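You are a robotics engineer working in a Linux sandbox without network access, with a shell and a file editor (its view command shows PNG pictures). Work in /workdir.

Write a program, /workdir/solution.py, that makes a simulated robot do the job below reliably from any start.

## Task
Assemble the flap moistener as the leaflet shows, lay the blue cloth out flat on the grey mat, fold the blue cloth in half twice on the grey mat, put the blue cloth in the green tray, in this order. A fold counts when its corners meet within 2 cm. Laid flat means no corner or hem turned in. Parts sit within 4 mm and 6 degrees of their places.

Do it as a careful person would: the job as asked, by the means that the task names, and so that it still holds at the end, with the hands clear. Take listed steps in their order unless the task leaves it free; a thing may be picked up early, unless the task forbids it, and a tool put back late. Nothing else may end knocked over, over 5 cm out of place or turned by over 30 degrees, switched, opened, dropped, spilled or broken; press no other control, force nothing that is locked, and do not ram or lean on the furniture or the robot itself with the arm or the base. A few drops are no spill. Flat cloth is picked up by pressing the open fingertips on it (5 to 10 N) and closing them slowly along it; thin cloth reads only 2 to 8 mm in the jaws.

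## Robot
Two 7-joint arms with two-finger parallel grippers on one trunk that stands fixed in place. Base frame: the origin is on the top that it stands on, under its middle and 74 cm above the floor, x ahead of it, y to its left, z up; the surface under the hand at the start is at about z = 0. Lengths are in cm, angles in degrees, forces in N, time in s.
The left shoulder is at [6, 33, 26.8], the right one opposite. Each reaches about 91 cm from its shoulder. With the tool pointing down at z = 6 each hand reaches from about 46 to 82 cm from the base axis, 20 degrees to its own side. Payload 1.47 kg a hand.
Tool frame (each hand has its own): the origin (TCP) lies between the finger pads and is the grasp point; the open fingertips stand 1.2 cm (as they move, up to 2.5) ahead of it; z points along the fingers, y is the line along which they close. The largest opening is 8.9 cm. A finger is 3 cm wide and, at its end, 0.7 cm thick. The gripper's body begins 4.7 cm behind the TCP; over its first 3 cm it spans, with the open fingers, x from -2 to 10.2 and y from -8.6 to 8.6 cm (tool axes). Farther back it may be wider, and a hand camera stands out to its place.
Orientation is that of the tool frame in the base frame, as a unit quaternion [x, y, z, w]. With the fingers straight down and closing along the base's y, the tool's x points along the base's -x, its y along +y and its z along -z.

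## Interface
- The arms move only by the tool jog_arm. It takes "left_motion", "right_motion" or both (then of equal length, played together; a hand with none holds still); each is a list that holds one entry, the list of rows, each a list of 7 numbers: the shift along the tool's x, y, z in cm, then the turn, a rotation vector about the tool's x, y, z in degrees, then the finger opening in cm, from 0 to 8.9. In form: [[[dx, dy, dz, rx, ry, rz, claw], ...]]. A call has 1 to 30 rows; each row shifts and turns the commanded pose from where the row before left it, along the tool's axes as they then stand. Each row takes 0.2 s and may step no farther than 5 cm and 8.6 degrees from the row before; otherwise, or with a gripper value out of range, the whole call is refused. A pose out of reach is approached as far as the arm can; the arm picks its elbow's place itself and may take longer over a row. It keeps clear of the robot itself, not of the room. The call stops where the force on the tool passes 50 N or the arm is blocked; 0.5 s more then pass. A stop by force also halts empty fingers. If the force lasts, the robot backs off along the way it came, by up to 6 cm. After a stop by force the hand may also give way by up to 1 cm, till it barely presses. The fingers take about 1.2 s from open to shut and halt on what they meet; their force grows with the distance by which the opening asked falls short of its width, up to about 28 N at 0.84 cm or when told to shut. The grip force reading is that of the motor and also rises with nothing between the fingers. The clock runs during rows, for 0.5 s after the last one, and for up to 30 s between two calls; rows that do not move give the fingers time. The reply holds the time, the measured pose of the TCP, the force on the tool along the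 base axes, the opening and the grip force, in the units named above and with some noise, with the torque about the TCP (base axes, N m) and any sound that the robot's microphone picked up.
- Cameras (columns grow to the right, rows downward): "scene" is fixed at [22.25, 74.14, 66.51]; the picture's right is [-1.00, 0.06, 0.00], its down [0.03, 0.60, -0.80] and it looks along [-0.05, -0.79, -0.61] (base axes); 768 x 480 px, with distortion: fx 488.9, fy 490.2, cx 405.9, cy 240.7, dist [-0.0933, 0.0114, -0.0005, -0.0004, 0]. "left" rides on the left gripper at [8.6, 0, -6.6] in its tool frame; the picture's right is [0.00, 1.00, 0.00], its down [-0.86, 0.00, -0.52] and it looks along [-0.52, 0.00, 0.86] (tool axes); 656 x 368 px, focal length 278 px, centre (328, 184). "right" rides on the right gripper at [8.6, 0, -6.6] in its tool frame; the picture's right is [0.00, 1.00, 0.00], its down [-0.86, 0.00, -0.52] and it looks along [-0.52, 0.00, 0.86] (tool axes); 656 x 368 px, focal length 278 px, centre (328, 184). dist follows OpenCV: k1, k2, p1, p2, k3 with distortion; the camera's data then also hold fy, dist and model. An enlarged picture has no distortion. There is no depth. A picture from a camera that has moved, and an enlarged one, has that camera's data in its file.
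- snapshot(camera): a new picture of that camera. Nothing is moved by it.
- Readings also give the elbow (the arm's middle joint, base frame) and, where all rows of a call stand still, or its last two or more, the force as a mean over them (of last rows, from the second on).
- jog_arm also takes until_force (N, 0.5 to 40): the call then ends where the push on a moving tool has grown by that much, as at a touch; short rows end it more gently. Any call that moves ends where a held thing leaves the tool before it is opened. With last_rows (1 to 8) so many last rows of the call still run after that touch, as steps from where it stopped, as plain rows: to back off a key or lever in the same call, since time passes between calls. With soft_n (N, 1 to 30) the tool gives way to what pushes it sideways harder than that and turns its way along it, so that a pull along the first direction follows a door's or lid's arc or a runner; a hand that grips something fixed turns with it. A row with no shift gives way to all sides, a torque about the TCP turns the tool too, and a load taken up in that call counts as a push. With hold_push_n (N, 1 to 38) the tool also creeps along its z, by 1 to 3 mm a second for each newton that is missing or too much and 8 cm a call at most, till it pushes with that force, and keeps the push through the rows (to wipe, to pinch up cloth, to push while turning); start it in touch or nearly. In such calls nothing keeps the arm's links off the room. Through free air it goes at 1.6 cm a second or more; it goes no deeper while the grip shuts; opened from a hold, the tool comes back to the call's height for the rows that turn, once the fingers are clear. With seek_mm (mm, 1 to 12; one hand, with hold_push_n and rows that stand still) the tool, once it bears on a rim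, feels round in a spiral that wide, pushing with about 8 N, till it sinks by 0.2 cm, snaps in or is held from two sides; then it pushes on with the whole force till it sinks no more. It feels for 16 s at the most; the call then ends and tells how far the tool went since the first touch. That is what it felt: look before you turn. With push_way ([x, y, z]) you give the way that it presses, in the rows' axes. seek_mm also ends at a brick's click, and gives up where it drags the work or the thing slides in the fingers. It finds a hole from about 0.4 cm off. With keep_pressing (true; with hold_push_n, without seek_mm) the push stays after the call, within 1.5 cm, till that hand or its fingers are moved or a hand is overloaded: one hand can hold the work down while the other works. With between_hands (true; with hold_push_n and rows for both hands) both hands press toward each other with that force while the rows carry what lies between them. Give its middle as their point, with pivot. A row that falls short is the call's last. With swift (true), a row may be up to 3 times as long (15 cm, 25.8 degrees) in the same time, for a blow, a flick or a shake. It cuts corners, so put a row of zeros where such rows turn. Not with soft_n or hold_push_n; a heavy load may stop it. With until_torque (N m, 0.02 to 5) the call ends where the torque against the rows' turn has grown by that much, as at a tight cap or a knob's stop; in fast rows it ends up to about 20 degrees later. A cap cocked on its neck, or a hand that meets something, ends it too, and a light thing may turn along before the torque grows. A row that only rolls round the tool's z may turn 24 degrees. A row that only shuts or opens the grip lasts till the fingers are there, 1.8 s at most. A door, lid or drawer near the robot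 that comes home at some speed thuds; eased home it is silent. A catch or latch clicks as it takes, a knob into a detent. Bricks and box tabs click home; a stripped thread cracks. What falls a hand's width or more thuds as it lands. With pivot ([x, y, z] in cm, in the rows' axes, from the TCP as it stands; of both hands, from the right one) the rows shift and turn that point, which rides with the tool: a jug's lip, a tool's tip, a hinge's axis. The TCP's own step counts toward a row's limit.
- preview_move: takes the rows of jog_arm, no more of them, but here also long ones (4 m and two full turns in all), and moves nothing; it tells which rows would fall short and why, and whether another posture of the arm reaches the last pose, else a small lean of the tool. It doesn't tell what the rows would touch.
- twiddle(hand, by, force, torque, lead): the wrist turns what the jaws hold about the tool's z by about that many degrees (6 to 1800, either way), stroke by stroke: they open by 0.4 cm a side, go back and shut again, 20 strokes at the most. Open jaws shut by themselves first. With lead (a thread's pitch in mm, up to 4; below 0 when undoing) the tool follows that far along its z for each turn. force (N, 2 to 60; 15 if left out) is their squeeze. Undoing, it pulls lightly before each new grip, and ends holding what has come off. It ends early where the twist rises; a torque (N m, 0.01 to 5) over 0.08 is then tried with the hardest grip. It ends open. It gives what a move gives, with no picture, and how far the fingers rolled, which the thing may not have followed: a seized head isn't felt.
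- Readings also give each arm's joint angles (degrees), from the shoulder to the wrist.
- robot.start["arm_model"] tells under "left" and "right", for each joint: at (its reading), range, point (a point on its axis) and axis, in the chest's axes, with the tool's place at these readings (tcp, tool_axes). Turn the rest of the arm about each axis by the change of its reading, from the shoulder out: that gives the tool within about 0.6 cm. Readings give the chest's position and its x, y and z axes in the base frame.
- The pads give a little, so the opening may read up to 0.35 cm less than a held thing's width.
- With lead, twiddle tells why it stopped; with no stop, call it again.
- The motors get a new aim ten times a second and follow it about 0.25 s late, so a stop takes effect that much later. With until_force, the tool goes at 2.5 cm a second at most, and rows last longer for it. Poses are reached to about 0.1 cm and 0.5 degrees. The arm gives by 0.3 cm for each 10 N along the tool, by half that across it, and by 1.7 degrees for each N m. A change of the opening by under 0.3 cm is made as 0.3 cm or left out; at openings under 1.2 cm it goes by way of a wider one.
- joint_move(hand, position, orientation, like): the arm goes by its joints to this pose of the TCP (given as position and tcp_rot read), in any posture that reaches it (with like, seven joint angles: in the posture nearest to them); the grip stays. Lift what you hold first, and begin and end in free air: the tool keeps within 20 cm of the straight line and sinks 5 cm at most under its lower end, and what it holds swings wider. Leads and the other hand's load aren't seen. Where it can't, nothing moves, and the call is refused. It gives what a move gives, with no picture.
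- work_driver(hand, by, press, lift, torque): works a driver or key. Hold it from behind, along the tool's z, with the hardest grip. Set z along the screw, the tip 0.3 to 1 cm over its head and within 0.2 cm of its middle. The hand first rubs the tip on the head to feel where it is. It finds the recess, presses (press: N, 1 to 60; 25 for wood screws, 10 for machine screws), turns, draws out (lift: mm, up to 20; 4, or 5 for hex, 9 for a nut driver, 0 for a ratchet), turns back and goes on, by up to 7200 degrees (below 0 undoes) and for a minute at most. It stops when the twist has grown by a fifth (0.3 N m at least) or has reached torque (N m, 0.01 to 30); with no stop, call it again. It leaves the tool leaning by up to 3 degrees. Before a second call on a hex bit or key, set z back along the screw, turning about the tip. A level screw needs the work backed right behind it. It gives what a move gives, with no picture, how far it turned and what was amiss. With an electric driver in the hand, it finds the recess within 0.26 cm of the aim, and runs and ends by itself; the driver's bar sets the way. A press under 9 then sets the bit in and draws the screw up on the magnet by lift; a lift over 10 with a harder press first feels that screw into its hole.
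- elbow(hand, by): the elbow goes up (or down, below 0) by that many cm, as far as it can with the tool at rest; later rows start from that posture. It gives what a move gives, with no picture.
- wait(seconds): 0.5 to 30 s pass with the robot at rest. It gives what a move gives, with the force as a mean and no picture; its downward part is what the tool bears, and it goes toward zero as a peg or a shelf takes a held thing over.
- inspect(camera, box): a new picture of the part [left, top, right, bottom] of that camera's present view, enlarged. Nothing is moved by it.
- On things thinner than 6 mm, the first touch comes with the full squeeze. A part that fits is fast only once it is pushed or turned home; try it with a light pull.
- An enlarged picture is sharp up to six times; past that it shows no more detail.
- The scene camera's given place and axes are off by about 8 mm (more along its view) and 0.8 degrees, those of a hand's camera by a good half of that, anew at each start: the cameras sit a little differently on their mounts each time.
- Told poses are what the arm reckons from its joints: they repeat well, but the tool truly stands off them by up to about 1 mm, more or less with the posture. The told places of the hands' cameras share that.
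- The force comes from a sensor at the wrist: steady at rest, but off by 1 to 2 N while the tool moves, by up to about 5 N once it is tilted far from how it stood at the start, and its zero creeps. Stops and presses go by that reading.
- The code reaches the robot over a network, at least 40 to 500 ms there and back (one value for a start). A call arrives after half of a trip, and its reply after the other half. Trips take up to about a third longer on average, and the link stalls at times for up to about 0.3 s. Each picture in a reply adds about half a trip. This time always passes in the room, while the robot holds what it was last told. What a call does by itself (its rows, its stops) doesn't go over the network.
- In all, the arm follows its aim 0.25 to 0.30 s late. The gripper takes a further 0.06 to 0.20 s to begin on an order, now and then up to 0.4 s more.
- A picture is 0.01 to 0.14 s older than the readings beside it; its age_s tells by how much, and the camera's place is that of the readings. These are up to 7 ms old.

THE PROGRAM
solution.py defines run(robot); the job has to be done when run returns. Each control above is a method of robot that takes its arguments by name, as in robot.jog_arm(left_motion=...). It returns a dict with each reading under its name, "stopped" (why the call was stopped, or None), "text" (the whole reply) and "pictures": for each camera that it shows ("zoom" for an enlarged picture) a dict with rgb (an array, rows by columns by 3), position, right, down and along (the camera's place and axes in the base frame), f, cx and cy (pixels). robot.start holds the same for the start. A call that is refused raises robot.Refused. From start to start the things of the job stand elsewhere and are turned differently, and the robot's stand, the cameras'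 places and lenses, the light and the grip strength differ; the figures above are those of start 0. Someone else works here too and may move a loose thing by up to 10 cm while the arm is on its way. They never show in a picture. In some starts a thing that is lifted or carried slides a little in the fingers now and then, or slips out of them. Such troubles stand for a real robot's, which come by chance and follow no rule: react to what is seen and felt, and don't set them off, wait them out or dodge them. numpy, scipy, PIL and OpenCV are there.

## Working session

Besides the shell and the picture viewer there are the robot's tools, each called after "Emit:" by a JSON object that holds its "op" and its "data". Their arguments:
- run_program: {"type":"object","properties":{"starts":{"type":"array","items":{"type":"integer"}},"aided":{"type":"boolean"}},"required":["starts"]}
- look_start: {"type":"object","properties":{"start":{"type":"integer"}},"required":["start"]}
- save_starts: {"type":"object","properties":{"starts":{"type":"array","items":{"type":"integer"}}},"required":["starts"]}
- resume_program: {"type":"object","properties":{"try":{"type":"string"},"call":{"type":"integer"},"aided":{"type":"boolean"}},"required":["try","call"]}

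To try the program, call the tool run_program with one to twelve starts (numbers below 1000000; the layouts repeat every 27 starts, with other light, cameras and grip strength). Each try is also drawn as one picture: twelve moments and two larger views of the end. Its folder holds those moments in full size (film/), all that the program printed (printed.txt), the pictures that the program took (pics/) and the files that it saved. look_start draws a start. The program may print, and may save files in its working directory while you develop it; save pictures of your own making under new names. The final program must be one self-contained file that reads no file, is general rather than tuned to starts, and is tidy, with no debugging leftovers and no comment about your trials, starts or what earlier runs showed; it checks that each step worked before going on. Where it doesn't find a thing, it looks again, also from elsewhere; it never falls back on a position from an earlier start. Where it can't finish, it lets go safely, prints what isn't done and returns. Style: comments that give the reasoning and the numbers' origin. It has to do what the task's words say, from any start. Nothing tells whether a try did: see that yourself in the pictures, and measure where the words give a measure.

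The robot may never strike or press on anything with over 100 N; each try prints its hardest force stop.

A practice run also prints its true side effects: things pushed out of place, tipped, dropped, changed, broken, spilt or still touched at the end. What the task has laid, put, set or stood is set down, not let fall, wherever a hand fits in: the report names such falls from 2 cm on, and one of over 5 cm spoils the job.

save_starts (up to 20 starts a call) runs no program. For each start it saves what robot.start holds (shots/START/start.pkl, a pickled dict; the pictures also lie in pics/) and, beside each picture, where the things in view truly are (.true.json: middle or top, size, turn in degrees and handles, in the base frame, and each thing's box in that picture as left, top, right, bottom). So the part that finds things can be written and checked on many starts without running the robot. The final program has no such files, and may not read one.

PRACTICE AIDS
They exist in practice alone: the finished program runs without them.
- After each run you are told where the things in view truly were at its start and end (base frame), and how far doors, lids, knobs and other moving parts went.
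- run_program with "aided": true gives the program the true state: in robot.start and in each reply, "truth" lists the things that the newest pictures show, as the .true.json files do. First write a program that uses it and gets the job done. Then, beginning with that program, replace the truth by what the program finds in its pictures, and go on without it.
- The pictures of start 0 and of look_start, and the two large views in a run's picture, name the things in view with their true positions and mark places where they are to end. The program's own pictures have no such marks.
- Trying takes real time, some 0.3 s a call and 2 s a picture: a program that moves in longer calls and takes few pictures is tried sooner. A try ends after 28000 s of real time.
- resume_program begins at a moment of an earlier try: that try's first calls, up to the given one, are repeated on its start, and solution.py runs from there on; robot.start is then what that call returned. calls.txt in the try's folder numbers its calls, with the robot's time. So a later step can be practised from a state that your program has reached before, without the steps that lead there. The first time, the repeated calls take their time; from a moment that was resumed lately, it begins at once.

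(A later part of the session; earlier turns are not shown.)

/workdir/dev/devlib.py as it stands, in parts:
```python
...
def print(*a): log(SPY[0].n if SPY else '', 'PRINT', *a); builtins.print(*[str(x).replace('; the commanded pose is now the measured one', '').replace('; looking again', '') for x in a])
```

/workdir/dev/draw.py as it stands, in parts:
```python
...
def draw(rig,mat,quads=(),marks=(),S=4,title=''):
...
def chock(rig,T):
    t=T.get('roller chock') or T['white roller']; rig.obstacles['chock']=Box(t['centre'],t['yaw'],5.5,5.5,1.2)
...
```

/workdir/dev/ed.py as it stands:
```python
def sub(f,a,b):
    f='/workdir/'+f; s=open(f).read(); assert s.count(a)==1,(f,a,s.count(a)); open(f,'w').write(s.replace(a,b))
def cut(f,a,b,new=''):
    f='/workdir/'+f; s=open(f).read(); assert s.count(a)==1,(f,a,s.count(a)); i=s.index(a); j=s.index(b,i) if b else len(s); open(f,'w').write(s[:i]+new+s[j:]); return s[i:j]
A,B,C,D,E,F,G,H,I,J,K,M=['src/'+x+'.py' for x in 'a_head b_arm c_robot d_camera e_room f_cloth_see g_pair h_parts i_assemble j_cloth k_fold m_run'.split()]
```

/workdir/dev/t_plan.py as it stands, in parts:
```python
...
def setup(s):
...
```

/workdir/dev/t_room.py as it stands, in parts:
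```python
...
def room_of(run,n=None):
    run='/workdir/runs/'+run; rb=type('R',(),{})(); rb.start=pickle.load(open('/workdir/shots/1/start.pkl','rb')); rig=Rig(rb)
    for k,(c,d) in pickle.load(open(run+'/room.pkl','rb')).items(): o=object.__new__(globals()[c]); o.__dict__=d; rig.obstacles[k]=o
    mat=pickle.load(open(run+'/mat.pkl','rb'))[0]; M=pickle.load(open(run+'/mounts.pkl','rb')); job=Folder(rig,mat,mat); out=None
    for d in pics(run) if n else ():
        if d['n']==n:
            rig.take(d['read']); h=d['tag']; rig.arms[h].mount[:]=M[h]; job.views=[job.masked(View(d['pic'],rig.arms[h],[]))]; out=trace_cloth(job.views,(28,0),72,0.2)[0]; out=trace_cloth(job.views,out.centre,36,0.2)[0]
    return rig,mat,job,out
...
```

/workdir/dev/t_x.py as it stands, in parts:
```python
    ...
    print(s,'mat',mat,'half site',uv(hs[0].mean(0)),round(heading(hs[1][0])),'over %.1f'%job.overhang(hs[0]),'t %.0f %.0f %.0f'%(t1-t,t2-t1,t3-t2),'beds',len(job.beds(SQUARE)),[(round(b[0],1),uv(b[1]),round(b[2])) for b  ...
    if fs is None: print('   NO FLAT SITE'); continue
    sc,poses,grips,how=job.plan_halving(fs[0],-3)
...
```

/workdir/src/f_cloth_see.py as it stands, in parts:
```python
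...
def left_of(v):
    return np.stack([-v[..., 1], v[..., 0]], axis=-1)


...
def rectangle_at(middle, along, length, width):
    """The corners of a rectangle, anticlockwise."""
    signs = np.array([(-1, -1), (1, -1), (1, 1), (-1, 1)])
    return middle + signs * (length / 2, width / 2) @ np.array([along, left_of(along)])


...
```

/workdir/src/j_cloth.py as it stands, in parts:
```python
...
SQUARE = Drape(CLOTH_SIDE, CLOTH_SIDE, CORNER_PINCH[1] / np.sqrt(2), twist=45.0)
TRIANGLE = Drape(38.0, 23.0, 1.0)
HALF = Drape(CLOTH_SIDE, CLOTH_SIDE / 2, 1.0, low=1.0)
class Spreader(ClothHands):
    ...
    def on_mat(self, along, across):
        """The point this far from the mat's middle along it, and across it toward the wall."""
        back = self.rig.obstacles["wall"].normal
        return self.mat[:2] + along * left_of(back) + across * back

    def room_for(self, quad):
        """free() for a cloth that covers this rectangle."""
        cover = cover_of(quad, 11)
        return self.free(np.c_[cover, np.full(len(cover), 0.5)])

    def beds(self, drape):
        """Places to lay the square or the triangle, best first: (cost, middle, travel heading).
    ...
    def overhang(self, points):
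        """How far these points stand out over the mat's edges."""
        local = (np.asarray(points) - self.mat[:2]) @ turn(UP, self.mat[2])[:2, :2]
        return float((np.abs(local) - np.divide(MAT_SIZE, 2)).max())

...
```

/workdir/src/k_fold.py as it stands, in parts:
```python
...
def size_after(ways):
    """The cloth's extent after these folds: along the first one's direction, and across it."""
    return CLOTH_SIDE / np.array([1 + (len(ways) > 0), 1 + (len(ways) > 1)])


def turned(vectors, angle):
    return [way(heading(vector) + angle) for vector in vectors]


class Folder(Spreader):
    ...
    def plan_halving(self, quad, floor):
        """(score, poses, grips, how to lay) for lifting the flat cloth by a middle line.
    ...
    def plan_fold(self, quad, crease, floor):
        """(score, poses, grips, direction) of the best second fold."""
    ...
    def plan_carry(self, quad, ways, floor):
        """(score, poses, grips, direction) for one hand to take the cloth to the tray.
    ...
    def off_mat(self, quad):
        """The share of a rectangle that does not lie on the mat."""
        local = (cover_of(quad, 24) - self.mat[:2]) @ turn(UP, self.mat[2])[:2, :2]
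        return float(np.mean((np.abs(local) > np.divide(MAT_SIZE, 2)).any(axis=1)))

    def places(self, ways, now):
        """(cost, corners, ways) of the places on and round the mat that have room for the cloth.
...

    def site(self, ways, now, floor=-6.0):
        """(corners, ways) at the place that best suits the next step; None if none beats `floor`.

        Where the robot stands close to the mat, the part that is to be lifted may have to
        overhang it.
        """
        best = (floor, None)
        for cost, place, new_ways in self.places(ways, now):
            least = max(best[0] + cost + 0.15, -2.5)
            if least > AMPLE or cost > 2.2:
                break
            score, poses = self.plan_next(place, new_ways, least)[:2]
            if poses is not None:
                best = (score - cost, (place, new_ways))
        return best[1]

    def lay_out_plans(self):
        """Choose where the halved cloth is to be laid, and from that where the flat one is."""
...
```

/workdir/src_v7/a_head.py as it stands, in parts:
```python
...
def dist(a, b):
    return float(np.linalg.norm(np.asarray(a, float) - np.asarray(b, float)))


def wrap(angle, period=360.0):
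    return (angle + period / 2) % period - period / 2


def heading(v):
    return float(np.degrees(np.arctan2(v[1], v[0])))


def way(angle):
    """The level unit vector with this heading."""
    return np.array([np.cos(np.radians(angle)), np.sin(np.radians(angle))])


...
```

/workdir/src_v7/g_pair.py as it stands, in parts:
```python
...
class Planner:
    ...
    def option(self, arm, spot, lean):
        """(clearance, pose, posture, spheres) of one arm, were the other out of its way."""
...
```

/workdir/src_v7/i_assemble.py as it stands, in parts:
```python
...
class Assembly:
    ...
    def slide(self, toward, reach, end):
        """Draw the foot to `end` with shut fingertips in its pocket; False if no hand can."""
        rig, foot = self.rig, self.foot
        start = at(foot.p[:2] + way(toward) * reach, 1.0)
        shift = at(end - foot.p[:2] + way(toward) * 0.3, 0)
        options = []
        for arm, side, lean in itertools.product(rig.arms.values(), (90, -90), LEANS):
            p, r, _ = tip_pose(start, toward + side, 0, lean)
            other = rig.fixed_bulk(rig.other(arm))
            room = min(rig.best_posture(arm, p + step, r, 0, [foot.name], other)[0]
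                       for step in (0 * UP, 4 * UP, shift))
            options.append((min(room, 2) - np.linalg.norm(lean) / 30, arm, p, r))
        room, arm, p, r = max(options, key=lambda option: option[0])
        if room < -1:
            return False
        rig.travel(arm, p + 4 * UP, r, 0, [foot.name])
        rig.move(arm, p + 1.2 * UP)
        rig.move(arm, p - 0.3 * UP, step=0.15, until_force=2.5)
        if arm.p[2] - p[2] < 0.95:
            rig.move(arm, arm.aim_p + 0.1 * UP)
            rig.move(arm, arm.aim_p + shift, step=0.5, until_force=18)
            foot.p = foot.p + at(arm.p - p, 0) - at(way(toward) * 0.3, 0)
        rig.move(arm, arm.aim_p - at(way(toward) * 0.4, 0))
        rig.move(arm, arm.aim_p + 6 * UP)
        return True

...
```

```bash
cd /workdir/dev; cat > t_y.py <<'EOF'
from t_room import *
import time,sys
ims=[]
for s in ('3','8'):
    rig,mat,job,o=room_of('058_start'+s); ims.append(draw(rig,mat,[rectangle_at(job.on_mat(-8,2),way(mat[2]),28.4,28.4)],title='run '+s,S=3))
    for k,t in rig.obstacles.items():
        if k!='wall': print(s,k,t.centre.round(1),(2*t.half).round(1))
    print([(u,v,round(job.room_for(rectangle_at(job.on_mat(u,v),way(mat[2]),28.4,28.4)),1)) for u in (-8,-6,-4) for v in (0,2)])
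for s in (8,12,18,22,25,6):
    rig,T,mat,job=setup(s); chock(rig,T); ims.append(draw(rig,mat,[rectangle_at(job.on_mat(-8,2),way(mat[2]),28.4,28.4)],title=str(s),S=3))
cv2.imwrite('../view/a.png',np.vstack([np.hstack(ims[:4]),np.hstack(ims[4:])]))
EOF
OMP_NUM_THREADS=1 python3 t_y.py
```

```text
3 leaflet [60.6 -8.7 13.2] [43.  19.3 26.5]
3 shirts [-11.6  17.4   3.5] [22.6 22.9  7. ]
3 tray [ 53.7 -56.3   1.1] [23.1 23.5  2.2]
3 chock [ 38.9 -34.1   0.6] [5.5 5.5 1.2]
3 foot [ 24.4 -41.4   0.8] [11.2  8.   1.6]
3 well [ 24.4 -41.4   3.1] [8.4 5.6 6.2]
3 wick [ 24.4 -41.4   1.6] [4.  4.  3.2]
3 roller [ 24.4 -41.4   3.6] [8.8 3.8 7.2]
3 collar [ 24.4 -41.4   3.2] [9.8 6.3 6.5]
[(-8, 0, 3.0), (-8, 2, np.float64(3.5)), (-6, 0, 1.7), (-6, 2, 1.7), (-4, 0, -0.2), (-4, 2, -0.2)]
8 leaflet [ 62.8 -13.8  13.2] [43.  19.3 26.5]
8 shirts [-11.8  17.2   3.5] [22.9 22.9  7. ]
8 tray [ 60.3 -51.4   1.1] [23.  23.5  2.2]
8 chock [ 42.5 -42.8   0.6] [5.5 5.5 1.2]
8 foot [ 26.1 -35.    0.8] [11.2  8.   1.6]
8 well [ 26.1 -35.    3.1] [8.4 5.6 6.2]
8 wick [ 26.1 -35.    1.6] [4.  4.  3.2]
8 roller [ 26.1 -35.    3.6] [8.8 3.8 7.2]
8 collar [ 26.1 -35.    3.2] [9.8 6.3 6.5]
[(-8, 0, np.float64(-1.5)), (-8, 2, np.float64(-1.5)), (-6, 0, np.float64(-0.0)), (-6, 2, np.float64(-0.5)), (-4, 0, -0.3), (-4, 2, -0.3)]
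```

View /workdir/view/a.png

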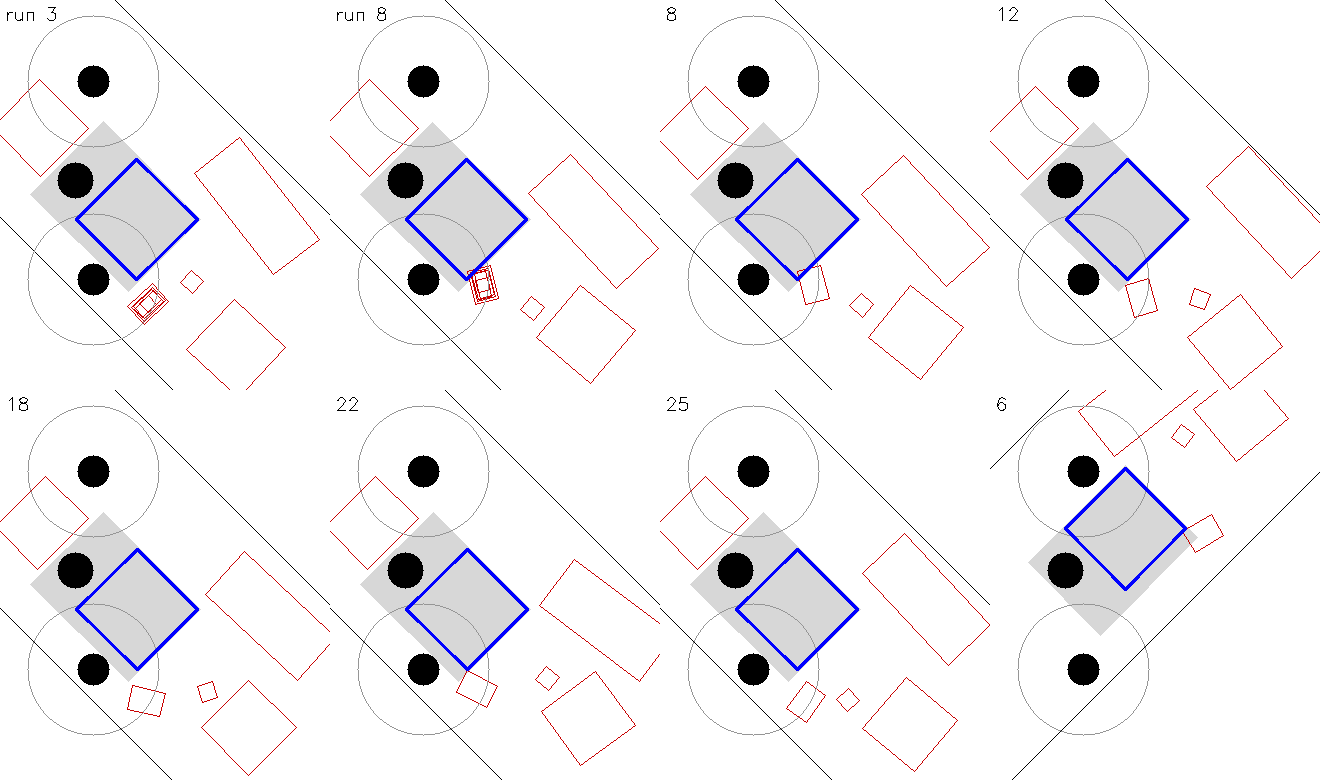

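```bash
cd /workdir/dev; python3 - <<'EOF'
from ed import *
cut(K,'''        options = []
        for u, v, angle in itertools.product(range(-20, 21, 2)''','''    def site(self''','''        options = []
        for u, v, angle in itertools.product(range(-20, 21, 2), range(-12, 21, 2),
                                             range(0, 360, 45) if ways else (-15, 0, 15)):
            middle, toward = self.on_mat(u, v), self.mat[2] + angle
            place = rectangle_at(middle, way(toward), *size_after(ways))
            swing, room = wrap(toward - heading(ways[0])) if ways else 0, self.room_for(place)
            if room > -0.6:
                options.append((3 * self.off_mat(place) + dist(middle, now) / 100 + max(1 - room, 0) / 3
                                + (abs(swing) / 300 if ways else abs(angle) / 50),
                                place, turned(ways, swing)))
        return sorted(options, key=lambda option: option[0])

''')
EOF
cat > t_all.py <<'EOF'
from t_room import *
import time,sys
np.set_printoptions(precision=1,suppress=True)
for s in map(int,sys.argv[1:]):
  try:
    rig,T,mat,job=setup(s); chock(rig,T); t=time.time()
    uv=lambda p:np.array([(p-mat[:2])@left_of(rig.obstacles['wall'].normal),(p-mat[:2])@rig.obstacles['wall'].normal])
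    got=[]; _s=job.site; job.site=lambda *a:(got.append(_s(*a)),got[-1])[1]
    job.lay_out_plans(); hs,fs=got; msg='%d t%.0f beds %d/%d'%(s,time.time()-t,len(job.beds(SQUARE)),len(job.beds(TRIANGLE)))
    if hs is None: print(msg,'NO HALF SITE'); continue
    sc,poses,grips,out=job.plan_fold(hs[0],-hs[1][0],-3); msg+=' | half %s %d over %.1f sc %.1f'%(uv(hs[0].mean(0)),heading(hs[1][0]),job.overhang(hs[0]),sc)
    q=rectangle_at(hs[0].mean(0)+out*7.1,hs[1][0],14.2,14.2); msg+=' | quarter over %.1f carry %.1f'%(job.overhang(q),job.plan_carry(q,[hs[1][0],out],-3)[0])
    if fs is None: print(msg,'NO FLAT SITE'); continue
    sc,poses,grips,how=job.plan_halving(fs[0],-3)
    on=next((o for o in job.places([],fs[0].mean(0)) if job.overhang(o[1])<-0.7),None)
    print(msg,'| flat',uv(fs[0].mean(0)),'over %.1f sc %.1f'%(job.overhang(fs[0]),sc),'bed',uv(how[1][1]),round(how[1][2]),'on',None if on is None else uv(on[1].mean(0)),flush=True)
  except Exception as e: print(s,'ERR',repr(e),flush=True)
EOF
(OMP_NUM_THREADS=1 nohup python3 t_all.py 6 8 12 0 2 4 5 7 9 10 > /tmp/a.txt 2>&1 &  OMP_NUM_THREADS=1 nohup python3 t_all.py 18 22 25 11 14 16 20 23 24 26 > /tmp/b.txt 2>&1 &) ; cat ../src/i_assemble.py
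```

```text
# ---------------------------------------------------------------------------------------------
# Assembling the moistener
# ---------------------------------------------------------------------------------------------

HOVER = 6.5      # from this far over a grasp the hand's camera has the part in mid picture
LIFT = 1.3       # parts are carried this low, so that one that slips out comes to no harm
LYING = (9, 9, 0.2, 0.6, 0.6, 30)      # spreads for a part that lies on the level
ASKEW = (9, 9, 1.0, 8, 8, 30)          # and for one that may have landed on something


def grasp_pose(part, origin, side, pitch):
    """The tool's pose with the jaws shut on a part whose origin is there."""
    r = hand_down(side, pitch)
    return origin + UP * part.grip - r[:, 2] * tip_lead(part.width), r


def sides_for(part, yaw):
    """The headings of the camera with which a hand holds a part in line with this yaw."""
    return (yaw + 90, yaw - 90) if part.round else (yaw, yaw + 180)


class Assembly:
    """The leaflet's steps: the well on the foot, then wick, roller and collar on the well."""

    def __init__(self, rig, mat, views):
        self.rig, self.mat = rig, mat
        self.foot, self.well, self.wick, self.roller, self.collar = self.parts = (
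            Foot(), Well(), Wick(), Roller(), Collar())
        self.built, known = [self.foot], []
        self.tried = []          # (part, arm, side): after a failure, another way goes first
        for part in (self.foot, self.well, self.wick, self.collar, self.roller):
            part.put(*search(views, part, (28, 0), 70, known)[0][1:])
            known.append(part)
        self.rig.obstacles["chock"] = Box(self.roller.p, self.roller.yaw, 5.5, 5.5, 1.2)
        self.note()

    def note(self):
        self.rig.obstacles.update({part.name: part.box() for part in self.parts})

    def others(self, part):
        return [other for other in self.parts if other is not part]

    def bearer(self, part):
        return self.foot if part is self.well else self.well

    # ---- finding ----

    def sight(self, arm, part, spans, spreads=LYING, view=None):
        """Correct a part's pose from where the hand is; False if it is not there."""
        view = view or self.rig.look(arm, part.corners(spans[0]))
        spans = (*spans[:5], 0 if part.round else spans[5])
        screens = [other for other in self.others(part) if dist(other.p, part.p) < 15
                   and not (part in self.built and other in self.built)]
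        found = Fit(view, part, spreads, screens=screens).adopt(spans)
        self.note()
        return found

    def examine(self, part, spans, spreads=LYING):
        """Like sight(), with whichever idle hand gets the best view."""
        view = self.rig.look_down(part.corners(1.0), 25, enlarge=True)
        return self.sight(None, part, spans, spreads, view)

    def hunt(self, part):
        """Find a part that is not where it was: round that place first, then all over the top."""
        last, views, tried = at(part.p, 0), [], []
        taken = [other for other in self.others(part) if other not in self.built]
        rounds = [[last], [last], [last + at(22 * way(a), 0) for a in (0, 90, 180, 270)]]
        for spots, reach in zip(rounds, (16, 25, 50)):
            for spot in spots:
                try:
                    views.append(self.rig.look_down(
                        Box(spot, 0, 16, 16, 1).corners()[::2], 45,
                        not_from=views[-1].pose()[0] if views else None))
                except Trouble:
                    continue
            for score, xy, yaw in search(views, part, last, reach, taken)[:3] if views else ():
                if score < 0.12 or any(dist(xy, other) < 1.5 for other in tried):
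                    continue
                tried.append(xy)
                part.put(xy, yaw, part.p[2] if part in self.built else None)
                try:
                    if self.examine(part, (2, 2, 0, 0, 0, 18), ASKEW):
                        return
                except Trouble:
                    continue
            part.put(last, part.yaw, part.p[2])
        raise Trouble(f"the {part.name} is not to be found")

    def find(self, part):
        """Find a part anew: where it was left, or askew on its place, or wherever it has got to."""
        last, bearer = (part.p, part.yaw, part.p[2]), self.bearer(part)
        for place in (last, (bearer.p, bearer.yaw, self.seat_of(part)[2] + 0.6)):
            part.put(*place)
            with contextlib.suppress(Trouble):
                if self.examine(part, (2, 2, 0.8, 0, 0, 18), ASKEW):
                    return
        part.put(*last[:2])
        self.hunt_base()
        self.hunt(part)

    def hunt_base(self):
        """Find the foot, with what stands on it; the well shows best once it is there."""
        lead = self.built[min(len(self.built) - 1, 1)]
        if not self.examine(lead, (2, 2, 0, 0, 0, 18)):
            self.hunt(lead)
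        self.align(lead)

    def align(self, lead):
        """Have the parts that are built so far stand where this one of them is seen."""
        for part in self.built:
            part.put(lead.p, lead.yaw, 0 if part is self.foot else self.seat_of(part)[2])
        self.note()

    def seat_of(self, part):
        return self.bearer(part).p + UP * part.seat

    # ---- choosing a hand ----

    def room(self, arm, part, origin, side, pitch, skip):
        """The clearance for taking or leaving a part there, and for hovering over that place."""
        (p, r), least = grasp_pose(part, origin, side, pitch), 2.5
        other = self.rig.fixed_bulk(self.rig.other(arm))
        for rise in (0, HOVER):
            room, q = self.rig.best_posture(arm, p + UP * rise, r, part.width + part.spare, skip,
                                            other)
            if q is None:
                return room
            least = min(least, room)
        return least - max(abs(q[6]) - 110, 0) / 40

    def placings(self, arm, part, pitch, seat, yaw):
        """(clearance, side) of the better way round for this hand to put a part in its place."""
        skip = [other.name for other in (part, *self.built, self.well)]
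        return max((self.room(arm, part, seat, side, pitch, skip)
                    - abs(wrap(side - side_of(arm.r))) / 900 * arm.busy, side)
                   for side in sides_for(part, yaw))

    def takings(self, part):
        """{(arm, pitch): (clearance, side)} for the ways to take a part where it lies."""
        sides = range(0, 360, 30) if part.round else (part.yaw, part.yaw + 180)
        skip = [part.name] + [other.name for other in self.built if dist(other.p, part.p) < 4]
        skip += ["chock"] * (part is self.roller)
        return {(arm, pitch): max((self.room(arm, part, part.p, side, pitch, skip) - abs(pitch) / 30
                                   - self.tried.count((part, arm, round(side / 45) % 8)) / 2, side)
                                  for side in sides)
                for arm in self.rig.arms.values() for pitch in part.pitches}

    def best_way(self, part, takings, seat, yaw):
        """(clearance, arm, side, pitch) of the best way to take a part and put it in place."""
        best = (-99.0, None, 0, 0)
        for (arm, pitch), (room, side) in sorted(takings.items(), key=lambda item: -item[1][0]):
            if room > best[0]:
                room = min(room, self.placings(arm, part, pitch, seat, yaw)[0] - abs(pitch) / 30)
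                best = max(best, (room, arm, side, pitch), key=lambda way_: way_[0])
        return best

    # ---- the foot ----

    def make_room(self):
        """Slide the foot a little where it lies too close to the robot for the hands to work."""
        foot, rest = self.foot, self.parts[1:]
        takings = {part: self.takings(part) for part in rest}
        limits = {part: min(max(takings[part].values())[0], 1.3) for part in rest}

        def lack(xy):
            """How much less room the hands have at a foot there than they have anyway."""
            return max(limits[part] - self.best_way(
                part, takings[part], at(xy, part.seat + (part is not self.well)), foot.yaw)[0]
                for part in rest)

        for _ in range(3):
            now = lack(foot.p)
            if now < 0.5:
                return
            slides = []
            for wall, aside in itertools.product(range(0, 360, 90), (0, 25, -25)):
                for length in (3, 6, 9, 13):
                    end = foot.p[:2] + length * way(foot.yaw + wall + aside)
                    lane = self.lane(end)
                    if lane < -0.5:
                        break
                    # The cloth will need the middle of the mat.
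                    cost = (max(lack(end), 0) + length / 30 + abs(aside) / 100 + max(1 - lane, 0)
                            + max(25 - dist(end, self.mat[:2]), 0) / 6)
                    slides.append((cost, wall, end))
            for cost, wall, end in sorted(slides, key=lambda slide: slide[0])[:6]:
                if cost < now and self.slide(foot.yaw + wall, 3.3 if wall % 180 == 0 else 1.9, end):
                    break
            else:
                return
            self.hunt_base()

    def lane(self, end):
        """The least gap to other things that the foot has at the end and midway of a slide."""
        foot = self.foot
        rim = Foot.outline[::3, :3] @ foot.r.T
        points = np.vstack([rim + at(foot.p[:2] + (end - foot.p[:2]) * s, 0) for s in (0.5, 1)])
        robot = np.vstack([MAST[:1]] + [arm.shape[:1] for arm in self.rig.arms.values()])
        return min(gap(np.c_[points, np.ones(len(points))], robot),
                   *(thing.distance(points).min() for name, thing in self.rig.obstacles.items()
                     if name != foot.name))

    def slide(self, toward, reach, end):
        """Draw the foot to `end` with shut fingertips in its pocket; False if no hand can."""
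        rig, foot = self.rig, self.foot
        start = at(foot.p[:2] + way(toward) * reach, 1.0)
        shift = at(end - foot.p[:2] + way(toward) * 0.3, 0)
        options = []
        for arm, side, lean in itertools.product(rig.arms.values(), (90, -90), LEANS):
            p, r, _ = tip_pose(start, toward + side, 0, lean)
            other = rig.fixed_bulk(rig.other(arm))
            room = min(rig.best_posture(arm, p + step, r, 0, [foot.name], other)[0]
                       for step in (0 * UP, 4 * UP, shift))
            options.append((min(room, 2) - np.linalg.norm(lean) / 30, arm, p, r))
        room, arm, p, r = max(options, key=lambda option: option[0])
        if room < -1:
            return False
        rig.travel(arm, p + 4 * UP, r, 0, [foot.name])
        rig.move(arm, p + 1.2 * UP)
        rig.move(arm, p - 0.3 * UP, step=0.15, until_force=2.5)
        if arm.p[2] - p[2] < 0.95:
            rig.move(arm, arm.aim_p + 0.1 * UP)
            rig.move(arm, arm.aim_p + shift, step=0.5, until_force=18)
            foot.p = foot.p + at(arm.p - p, 0) - at(way(toward) * 0.3, 0)
        rig.move(arm, arm.aim_p - at(way(toward) * 0.4, 0))
        rig.move(arm, arm.aim_p + 6 * UP)
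        return True

    # ---- taking and placing ----

    def take(self, part):
        """Pick a part up; returns the arm and its pitch."""
        rig = self.rig
        for _ in range(3):
            room, arm, side, pitch = self.best_way(part, self.takings(part), self.seat_of(part),
                                                   self.bearer(part).yaw)
            if room < -1.5:
                raise Trouble(f"no hand can take the {part.name} to its place")
            p, r = grasp_pose(part, part.p, side, pitch)
            self.tried.append((part, arm, round(side / 45) % 8))
            rig.travel(arm, p + HOVER * UP, r, part.width + part.spare)
            before, yaw = part.p, part.yaw
            if not self.sight(arm, part, (2, 2, 0, 0, 0, 18), LYING if part.p[2] < 0.5 else ASKEW):
                self.hunt(part)
            elif dist(before, part.p) < 1.2 and (part.round or abs(wrap(yaw - part.yaw)) < 10):
                break
        else:
            raise Trouble(f"the {part.name} does not stay put")
        p, r = grasp_pose(part, part.p, side + (0 if part.round else wrap(part.yaw - yaw)), pitch)
        rig.move(arm, p + UP * (part.size[2] - part.grip + 1.0), r)
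        if rig.move(arm, p, step=0.4, until_force=4):
            raise Trouble(f"the fingers met something beside the {part.name}")
        rig.settle(arm, p, r, 0.08)
        # Asking for 1 cm less than the width gives the full squeeze.
        rig.move(arm, claw=part.width - 1.0)
        if not -0.6 < arm.opening - part.width < 0.35:
            raise Trouble(f"the jaws did not shut on the {part.name}")
        arm.busy, self.held = True, (arm.r.T @ (part.p - arm.p), arm.r.T @ part.r)
        if rig.move(arm, p + UP * (LIFT + 1.2 * (part is self.roller)), step=0.8):
            raise Trouble(f"the {part.name} slipped")
        return arm, pitch

    def follow_hand(self, arm, part):
        part.p, part.r = arm.p + arm.r @ self.held[0], arm.r @ self.held[1]

    def carry(self, arm, part, origin, side, pitch):
        """Bring the held part's origin to a place, as low over the top as the things allow."""
        self.follow_hand(arm, part)
        hull = part.hull()[::4]
        r = hand_down(side, pitch)
        self.rig.travel(arm, origin - r @ self.held[0], r, skip=[part.name],
                        load=np.c_[(hull - arm.p) @ arm.r, np.zeros(len(hull))])

    def free_spot(self, arm, part, near, lengths, side, pitch):
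        """The spot of the top nearest the held part, at one of these lengths from a point."""
        self.follow_hand(arm, part)
        hull = (part.hull()[::4] - part.p) @ arm.r @ hand_down(side, pitch).T
        things = [thing for name, thing in self.rig.obstacles.items() if name != part.name]
        for length in lengths:
            spots = [at(near[:2] + length * way(bearing), 0) for bearing in range(0, 360, 15)]
            for spot in sorted(spots, key=lambda spot: dist(spot, part.p)):
                if (min(thing.distance(hull + spot).min() for thing in things) > 1.2
                        and self.room(arm, part, spot + UP * LIFT, side, pitch, [part.name]) > 1):
                    return spot
        return None

    def see_held(self, arm, part):
        """Measure how the part sits in the fingers now: it may have slid or turned in them."""
        self.follow_hand(arm, part)
        view, fits = self.rig.look(arm, part.corners(1.2)), []
        for sink, spans in ((0, (0.6, 0, 0.6, 0, 9, 0)), (1.2, (2.0, 0, 1.8, 0, 30, 0))):
            part.p = part.p + sink * arm.r[:, 2]
            fit = Fit(view, part, (3, 0.1, 1.0, 0.7, 12, 0.7), arm.r)
            if fit.adopt(spans):
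                fits.append((fit.share - sink / 20, arm.r.T @ (part.p - arm.p), arm.r.T @ part.r))
            self.follow_hand(arm, part)
            if fit.share > 0.75:
                break
        if not fits:
            raise Trouble(f"the {part.name} is not seen in the fingers")
        self.held = max(fits, key=lambda fitted: fitted[0])[1:]
        self.follow_hand(arm, part)

    def aim(self, arm, part, origin, yaw):
        """The tool's pose that has the held part level, in line with this yaw and its origin there."""
        along = part.r[:, 0]
        if part.round:
            along = np.cross(np.cross(part.r[:, 2], arm.r[:, 1]), part.r[:, 2])
        top = np.cross(along, np.cross(UP, along)) if part is self.roller else part.r[:, 2]
        want = at(way(heading(along) + wrap(yaw - heading(along), 180)), 0)
        swing = Rotation.align_vectors([want, UP], [unit(along), unit(top)])[0].as_matrix()
        half = part.size[2] / 2
        return origin + UP * half + swing @ (arm.p - part.middle()), swing @ arm.r

    def place(self, arm, part, pitch):
        """Set the held part into its place and let go."""
        rig, bearer = self.rig, self.bearer(part)
        for attempt in range(5):
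            room, side = self.placings(arm, part, pitch, self.seat_of(part), bearer.yaw)
            if room < -1.5:
                raise Trouble(f"this hand cannot put the {part.name} in its place")
            beside = self.free_spot(arm, part, bearer.p, (8, 10, 12, 14), side, pitch)
            if beside is not None and dist(part.p[:2], bearer.p[:2]) > 15:
                self.carry(arm, part, beside + UP * LIFT, side, pitch)
                self.see_held(arm, part)
            # Held a little high and back, the part leaves its place open to the camera.
            self.carry(arm, part, at(bearer.p[:2] - way(side) * (1.5 if room > 1.5 else 0),
                                     bearer.p[2] + part.entry + 2.5), side, pitch)
            self.see_held(arm, part)
            view = rig.look(arm, bearer.corners(1.0))
            view.hide(part.hull())
            screens = [other for other in self.built if other is not bearer]
            fit = Fit(view, bearer, LYING, screens=screens, least=0.25)
            if not fit.adopt((0.4, 0.4, 0, 0, 0, 3)):
                if beside is not None:
                    self.carry(arm, part, beside + UP * LIFT, side, pitch)
                self.hunt_base()
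                continue
            seat = self.seat_of(part)
            p, r = self.aim(arm, part, seat, bearer.yaw)
            upright = grasp_pose(part, seat, side_of(r), pitch)
            if dist(p, upright[0]) > (0.75 if part.round else 1.6) or np.linalg.norm(
                    rotvec(r.T @ upright[1])) > (9 if part.round else 18):
                raise Trouble(f"the {part.name} has slid too far in the fingers")
            if self.insert(arm, part, p, r):
                return
        raise Trouble(f"the {part.name} does not go into its place")

    def insert(self, arm, part, p, r):
        """Lower the held part to its place; there let go and rise. False if it is held up."""
        rig, over = self.rig, p + UP * (part.entry - part.seat + 0.5)
        if rig.move(arm, at(over, arm.aim_p[2]), r, step=1.5) or rig.move(arm, over, step=1.5):
            raise Trouble(f"the {part.name} slipped")
        rig.settle(arm, over, r)
        stopped = rig.move(arm, p + UP * (part.short - 0.15), step=0.15, until_force=5)
        if stopped and "left the tool" in stopped:
            raise Trouble(f"the {part.name} slipped")
        if arm.p[2] - p[2] > part.short + 0.3:
            rig.move(arm, over + 1.5 * UP, step=1.5)
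            return False
        if stopped:
            rig.move(arm, arm.p + 0.05 * UP)
        opening = part.width + (0.3 if part.round else part.spare)
        rig.jog({arm: [(arm.aim_p, arm.aim_r, opening)]})
        arm.busy = False
        rig.move(arm, over + UP * (0.5 - part.grip), step=0.8)
        rig.move(arm, p + UP * (HOVER + 1), claw=part.width + part.spare)
        return True

    def in_place(self, part, arm=None):
        """Look whether a part sits in its place, to better than the task's 4 mm and 6 degrees."""
        bearer = self.bearer(part)
        view = (self.rig.look(arm, bearer.corners(1.0)) if arm else
                self.rig.look_down(bearer.corners(1.0), 25, enlarge=True))
        part.put(bearer.p, bearer.yaw, self.seat_of(part)[2])
        if part.round and not Fit(view, bearer, LYING).adopt((0.8, 0.8, 0, 0, 0, 6)):
            return False
        seen = Fit(view, part, (9, 9, 0.6, 4, 4, 30), screens=self.built, least=0.3).adopt(
            (1.6, 1.6, 0.8, 0, 0, 0 if part.round else 12))
        miss = part.middle() - self.seat_of(part) - UP * part.size[2] / 2
        lean = abs(part.r[2, 0]) if part is self.roller else np.hypot(*part.r[:2, 2])
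        # But for the wick, a part that lies level at the right height can only be in its place.
        return (seen and np.hypot(*miss[:2]) < (0.34 if part.round else 0.5) and abs(miss[2]) < 0.3
                and lean < np.radians(4)
                and (part.round or abs(wrap(part.yaw - bearer.yaw, 180)) < 4))

    def let_go(self, part):
        """After trouble: set down whatever is still held, and take the hands away."""
        for arm in self.rig.arms.values():
            if arm.busy:
                if arm.opening > part.width - 0.7:
                    self.set_down(arm, part)
                self.follow_hand(arm, part)
                part.put(part.p, part.yaw)
            with contextlib.suppress(Trouble):
                self.rig.move(arm, at(arm.aim_p, max(arm.aim_p[2], 9)), step=2)
        self.note()
        self.rig.regroup()

    def set_down(self, arm, part):
        """Stand the held part on the nearest free spot of the top and open the jaws."""
        rig, side = self.rig, side_of(arm.r)
        self.follow_hand(arm, part)
        with contextlib.suppress(Trouble):
            spot = self.free_spot(arm, part, part.p, (0, 4, 8, 12, 16, 22), side, 0)
            if spot is not None and dist(spot[:2], part.p[:2]) > 1:
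                self.carry(arm, part, at(spot, part.p[2] + 2), side, 0)
                self.follow_hand(arm, part)
            rig.move(arm, *self.aim(arm, part, at(part.p, min(part.p[2], 3)), part.yaw), step=2)
        with contextlib.suppress(Trouble):
            rig.move(arm, at(arm.aim_p, 0), step=0.3, until_force=4)
        rig.jog({arm: [(arm.aim_p, arm.aim_r, part.width + part.spare)]})

    def add(self, part):
        """One step of the leaflet, done anew until the part is seen in its place."""
        for attempt in range(8):
            try:
                if attempt:
                    self.find(part)
                arm, pitch = self.take(part)
                self.place(arm, part, pitch)
                if self.in_place(part, arm) or self.in_place(part):
                    self.built.append(part)
                    return self.align(self.well)
                print(f"{part.name}: not seen in its place; looking again")
            except Trouble as trouble:
                print(f"{part.name}: {trouble}; looking again")
                self.let_go(part)
        raise Trouble(f"the {part.name} is not in its place")

    def build(self):
        self.hunt_base()
        self.make_room()
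        for part in self.parts[1:]:
            self.add(part)
```

```bash
cd /workdir; for s in 0 6 20; do echo == $s; cut -c1-190 runs/058_start$s/log.txt | head -60; done
```

```text
== 0
24 adopt foot 0.81 [  4.87 -12.93   0.11] yaw 120.4 tilt 0.9 moved [-0.12 -0.12  0.11] 
31 slide (300.42385793939786, 3.3, array([ 12.28, -18.04])) True 
34 adopt foot 0.70 [ 10.94 -18.23   0.19] yaw 115.5 tilt 0.7 moved [-1.1  -0.17  0.19] 
34 make_room  (6s)
37 adopt well 0.44 [ 19.1 -32.9   0. ] yaw 114.0 tilt 0.0 moved [0. 0. 0.] 
43 adopt well 0.90 [ 18.21 -29.17   0.06] yaw 110.7 tilt 0.1 moved [-0.09  0.04  0.06] 
43 hunt well 
43 PRINT well: no hand can take the well to its place; looking again
49 adopt well 0.92 [ 18.22 -29.19   0.07] yaw 110.7 tilt 0.4 moved [-0.01 -0.02  0.01] 
49 PRINT well: no hand can take the well to its place; looking again
55 adopt well 0.92 [ 18.19 -29.19   0.08] yaw 110.7 tilt 0.0 moved [-0.03  0.    0.01] 
55 PRINT well: no hand can take the well to its place; looking again
61 adopt well 0.91 [ 18.18 -29.14   0.07] yaw 110.7 tilt 0.1 moved [-0.01  0.04 -0.01] 
61 PRINT well: no hand can take the well to its place; looking again
67 adopt well 0.92 [ 18.25 -29.18   0.06] yaw 110.7 tilt 0.3 moved [ 0.06 -0.03 -0.01] 
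67 PRINT well: no hand can take the well to its place; looking again
73 adopt well 0.91 [ 18.2  -29.16   0.04] yaw 110.7 tilt 0.1 moved [-0.05  0.02 -0.02] 
73 PRINT well: no hand can take the well to its place; looking again
79 adopt well 0.91 [ 18.2  -29.17   0.07] yaw 110.7 tilt 0.1 moved [ 0.   -0.02  0.03] 
79 PRINT well: no hand can take the well to its place; looking again
85 adopt well 0.90 [ 18.21 -29.17   0.06] yaw 110.7 tilt 0.2 moved [-0.    0.01 -0.02] 
85 PRINT well: no hand can take the well to its place; looking again
89 PRINT Giving up: the well is not in its place.
89 PRINT Not done: assemble the flap moistener; lay the cloth flat, fold it and put it in the tray.
== 6
24 adopt foot 0.70 [46.07 12.16 -0.04] yaw 31.1 tilt 0.3 moved [-0.03 -0.24 -0.04] 
24 make_room  
26 adopt well 0.97 [48.9  32.46  0.08] yaw 53.1 tilt 0.4 moved [ 0.12 -0.05  0.08] 
30 take well left pitch 0 open 5.59 
33 adopt well 0.78 [54.73  6.98  1.34] yaw 30.9 tilt 0.5 moved [ 0.03  0.05 -0.06] 
35 adopt well 0.88 [44.74 11.42  4.07] yaw 31.0 tilt 0.3 moved [0.07 0.   0.05] 
36 adopt foot 0.68 [46.2  12.19  0.13] yaw 31.5 tilt 0.4 moved [0.12 0.03 0.13] 
46 insert well True 
47 adopt well 0.92 [46.26 12.15  1.25] yaw 31.3 tilt 0.0 moved [ 0.06 -0.04  0.13] 
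47 in_place well True [ 0.03 -0.07  0.13] 
49 adopt wick 0.96 [60.24 22.44  0.09] yaw -0.2 tilt 0.6 moved [ 0.05 -0.17  0.09] 
53 take wick left pitch 0 open 3.93 
55 adopt wick 0.80 [44.16 19.83  1.38] yaw -29.1 tilt 1.6 moved [ 0.04  0.01 -0.04] 
57 adopt wick 0.98 [45.4  13.35  8.69] yaw -29.0 tilt 1.2 moved [ 0.02  0.03 -0.09] 
58 adopt well 0.86 [46.19 12.08  1.13] yaw 31.5 tilt 0.8 moved [-0.11 -0.06  0.13] 
69 insert wick True 
70 adopt well 0.96 [46.19 12.11  1.16] yaw 31.4 tilt 0.4 moved [0.02 0.03 0.03] 
70 adopt wick 1.00 [46.3  11.97  1.91] yaw 31.5 tilt 2.0 moved [ 0.08 -0.1   0.34] 
70 in_place wick False [ 0.02 -0.18  0.31] 
72 adopt well 0.95 [46.15 12.19  1.23] yaw 31.4 tilt 0.1 moved [-0.02  0.07  0.08] 
72 adopt wick 0.97 [46.11 12.08  1.84] yaw 30.9 tilt 4.8 moved [-0.03  0.02  0.23] 
72 in_place wick False [-0.1  -0.07  0.16] 
72 PRINT wick: not seen in its place; looking again
74 adopt wick 0.97 [46.08 12.08  1.79] yaw 32.0 tilt 5.2 moved [ 0.02  0.07 -0.05] 
76 adopt wick 0.90 [46.13 11.63  2.53] yaw 24.3 tilt 3.1 moved [-0.04 -0.5   0.74] 
78 PRINT wick: the fingers met something beside the wick; looking again
86 adopt wick 1.00 [45.98 12.09  2.34] yaw 34.8 tilt 6.4 moved [-0.06  0.49 -0.2 ] 
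88 adopt wick 0.76 [45.93 11.45  2.65] yaw -3.6 tilt 4.0 moved [-0.2  -0.69  0.32] 
90 PRINT wick: the fingers met something beside the wick; looking again
99 adopt wick 0.82 [45.98 12.01  2.62] yaw -13.8 tilt 9.5 moved [ 0.18  0.61 -0.05] 
102 adopt wick 0.68 [46.68 13.32  3.54] yaw 1.9 tilt 4.3 moved [0.56 1.32 0.93] 
104 adopt wick 0.77 [47.66 12.22  3.95] yaw -4.5 tilt 14.9 moved [ 1.13 -1.    0.38] 
107 adopt wick 0.55 [47.66 12.22  3.95] yaw -4.5 tilt 14.9 moved [0. 0. 0.] 
111 adopt wick 0.82 [46.32 12.13  1.28] yaw -6.2 tilt 8.9 moved [0.23 0.1  1.27] 
111 hunt wick 
111 PRINT wick: the wick does not stay put; looking again
118 adopt wick 0.96 [46.26 12.31  1.8 ] yaw -7.2 tilt 6.9 moved [-0.12  0.1   0.51] 
121 adopt wick 0.85 [45.9  12.37  2.12] yaw -1.4 tilt 1.8 moved [-0.29  0.12  0.32] 
123 PRINT wick: the fingers met something beside the wick; looking again
132 adopt wick 0.86 [46.32 12.25  1.99] yaw 9.2 tilt 7.6 moved [ 0.35 -0.21 -0.14] 
134 adopt wick 0.92 [46.22 12.29  1.84] yaw 18.9 tilt 0.8 moved [-0.04  0.12 -0.14] 
136 PRINT wick: the fingers met something beside the wick; looking again
145 adopt wick 0.97 [46.06 12.06  1.78] yaw 17.3 tilt 5.9 moved [-0.1  -0.17 -0.06] 
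148 adopt wick 0.86 [46.1  12.22  1.64] yaw 17.5 tilt 1.0 moved [ 0.    0.1  -0.13] 
150 PRINT wick: the fingers met something beside the wick; looking again
158 adopt wick 0.96 [46.07 12.07  1.85] yaw 18.3 tilt 5.6 moved [ 0.03 -0.09  0.2 ] 
161 adopt wick 0.93 [46.1  12.1   1.59] yaw 21.5 tilt 1.8 moved [-0.01 -0.01 -0.26] 
163 PRINT wick: the fingers met something beside the wick; looking again
170 PRINT Giving up: the wick is not in its place.
170 PRINT Not done: assemble the flap moistener; lay the cloth flat, fold it and put it in the tray.
== 20
24 adopt foot 0.73 [16.21 -2.25  0.12] yaw 65.6 tilt 0.8 moved [0.1  0.04 0.12] 
24 make_room  
26 adopt well 0.92 [ 20.12 -18.53  -0.01] yaw 113.9 tilt 1.1 moved [ 0.14  0.23 -0.01] 
30 take well left pitch 24 open 5.61 
32 adopt well 0.95 [ 21.03 -10.91   1.43] yaw 65.5 tilt 0.5 moved [ 0.11  0.06 -0.09] 
34 adopt well 0.88 [16.64 -0.91  4.07] yaw 65.7 tilt 0.4 moved [0.08 0.07 0.02] 
35 adopt foot 0.80 [16.18 -2.24  0.08] yaw 65.5 tilt 0.1 moved [-0.02  0.01  0.08] 
45 insert well True 
46 adopt well 0.93 [16.23 -2.19  1.13] yaw 65.5 tilt 0.5 moved [0.04 0.04 0.06] 
46 in_place well True [ 0.07 -0.02  0.06] 
50 adopt wick 0.92 [42.02 -7.22 -0.15] yaw 1.7 tilt 1.2 moved [ 0.11  0.19 -0.15] 
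57 take wick right pitch -6 open 3.91 
59 adopt wick 0.96 [23.29 -6.39  1.54] yaw -172.7 tilt 0.8 moved [ 0.12  0.06 -0.29] 
62 adopt wick 0.77 [14.91 -1.69  8.67] yaw -172.7 tilt 1.2 moved [ 0.11  0.02 -0.06] 
63 adopt well 0.92 [16.31 -2.39  0.98] yaw 65.6 tilt 0.2 moved [ 0.08 -0.2  -0.02] 
74 insert wick True 
75 adopt well 0.95 [16.25 -2.42  1.  ] yaw 65.7 tilt 0.3 moved [-0.05 -0.02  0.02] 
75 adopt wick 0.96 [16.43 -2.5   1.79] yaw 65.5 tilt 1.3 moved [ 0.13 -0.12  0.35] 
75 in_place wick False [ 0.   -0.2   0.33] 
77 adopt well 0.85 [16.3  -2.36  1.09] yaw 65.6 tilt 0.2 moved [0.04 0.05 0.08] 
77 adopt wick 0.84 [16.35 -2.26  1.58] yaw 66.2 tilt 4.7 moved [0.06 0.1  0.13] 
77 in_place wick False [ 0.11 -0.01  0.04] 
77 PRINT wick: not seen in its place; looking again
79 adopt wick 0.98 [16.37 -2.18  1.7 ] yaw 67.3 tilt 4.4 moved [-0.01  0.02  0.12] 
83 adopt wick 0.74 [16.34 -2.38  1.82] yaw 68.0 tilt 1.3 moved [-0.   -0.15  0.12] 
85 PRINT wick: the fingers met something beside the wick; looking again
94 adopt wick 0.95 [16.37 -2.14  1.87] yaw 69.1 tilt 4.8 moved [0.   0.17 0.05] 
97 adopt wick 0.53 [16.37 -2.14  1.87] yaw 69.1 tilt 4.8 moved [0. 0. 0.] 
102 adopt wick 0.90 [16.43 -2.4   1.55] yaw -4.0 tilt 9.7 moved [0.18 0.06 1.54] 
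102 hunt wick 
105 adopt wick 0.78 [16.45 -2.29  1.94] yaw -8.9 tilt 1.0 moved [ 0.12 -0.01  0.4 ] 
107 PRINT wick: the fingers met something beside the wick; looking again
115 adopt wick 0.99 [16.36 -2.1   1.85] yaw -14.9 tilt 6.1 moved [-0.12  0.11 -0.09] 
117 adopt wick 0.71 [16.46 -2.5   1.81] yaw -10.1 tilt 3.2 moved [ 0.17 -0.35 -0.04] 
119 PRINT wick: the fingers met something beside the wick; looking again
126 adopt wick 0.92 [16.21 -2.3   1.82] yaw -10.3 tilt 4.4 moved [-0.21  0.25  0.01] 
129 adopt wick 0.92 [16.47 -2.28  1.68] yaw -13.1 tilt 2.1 moved [ 0.24 -0.01 -0.14] 
131 PRINT wick: the fingers met something beside the wick; looking again
139 adopt wick 0.94 [16.41 -2.2   1.82] yaw -14.0 tilt 4.8 moved [-0.13  0.06  0.14] 
142 adopt wick 0.73 [16.57 -2.41  1.76] yaw -16.2 tilt 2.5 moved [ 0.25 -0.15 -0.06] 
144 PRINT wick: the fingers met something beside the wick; looking again
151 adopt wick 0.95 [16.41 -2.1   1.85] yaw -16.8 tilt 5.4 moved [-0.16  0.23  0.09] 
154 adopt wick 0.87 [16.31 -2.29  1.73] yaw -17.7 tilt 3.3 moved [-0.06 -0.14 -0.12] 
156 PRINT wick: the fingers met something beside the wick; looking again
164 adopt wick 0.95 [16.42 -2.13  1.85] yaw -19.7 tilt 4.5 moved [0.09 0.1  0.12] 
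167 adopt wick 0.53 [16.42 -2.13  1.85] yaw -19.7 tilt 4.5 moved [0. 0. 0.] 
172 adopt wick 0.88 [16.51 -2.41  1.53] yaw -4.4 tilt 10.4 moved [0.22 0.05 1.52] 
172 hunt wick 
174 adopt wick 0.92 [16.3  -2.13  1.79] yaw -4.3 tilt 11.8 moved [-0.22  0.3   0.26] 
176 PRINT wick: the fingers met something beside the wick; looking again
182 PRINT Giving up: the wick is not in its place.
182 PRINT Not done: assemble the flap moistener; lay the cloth flat, fold it and put it in the tray.
```

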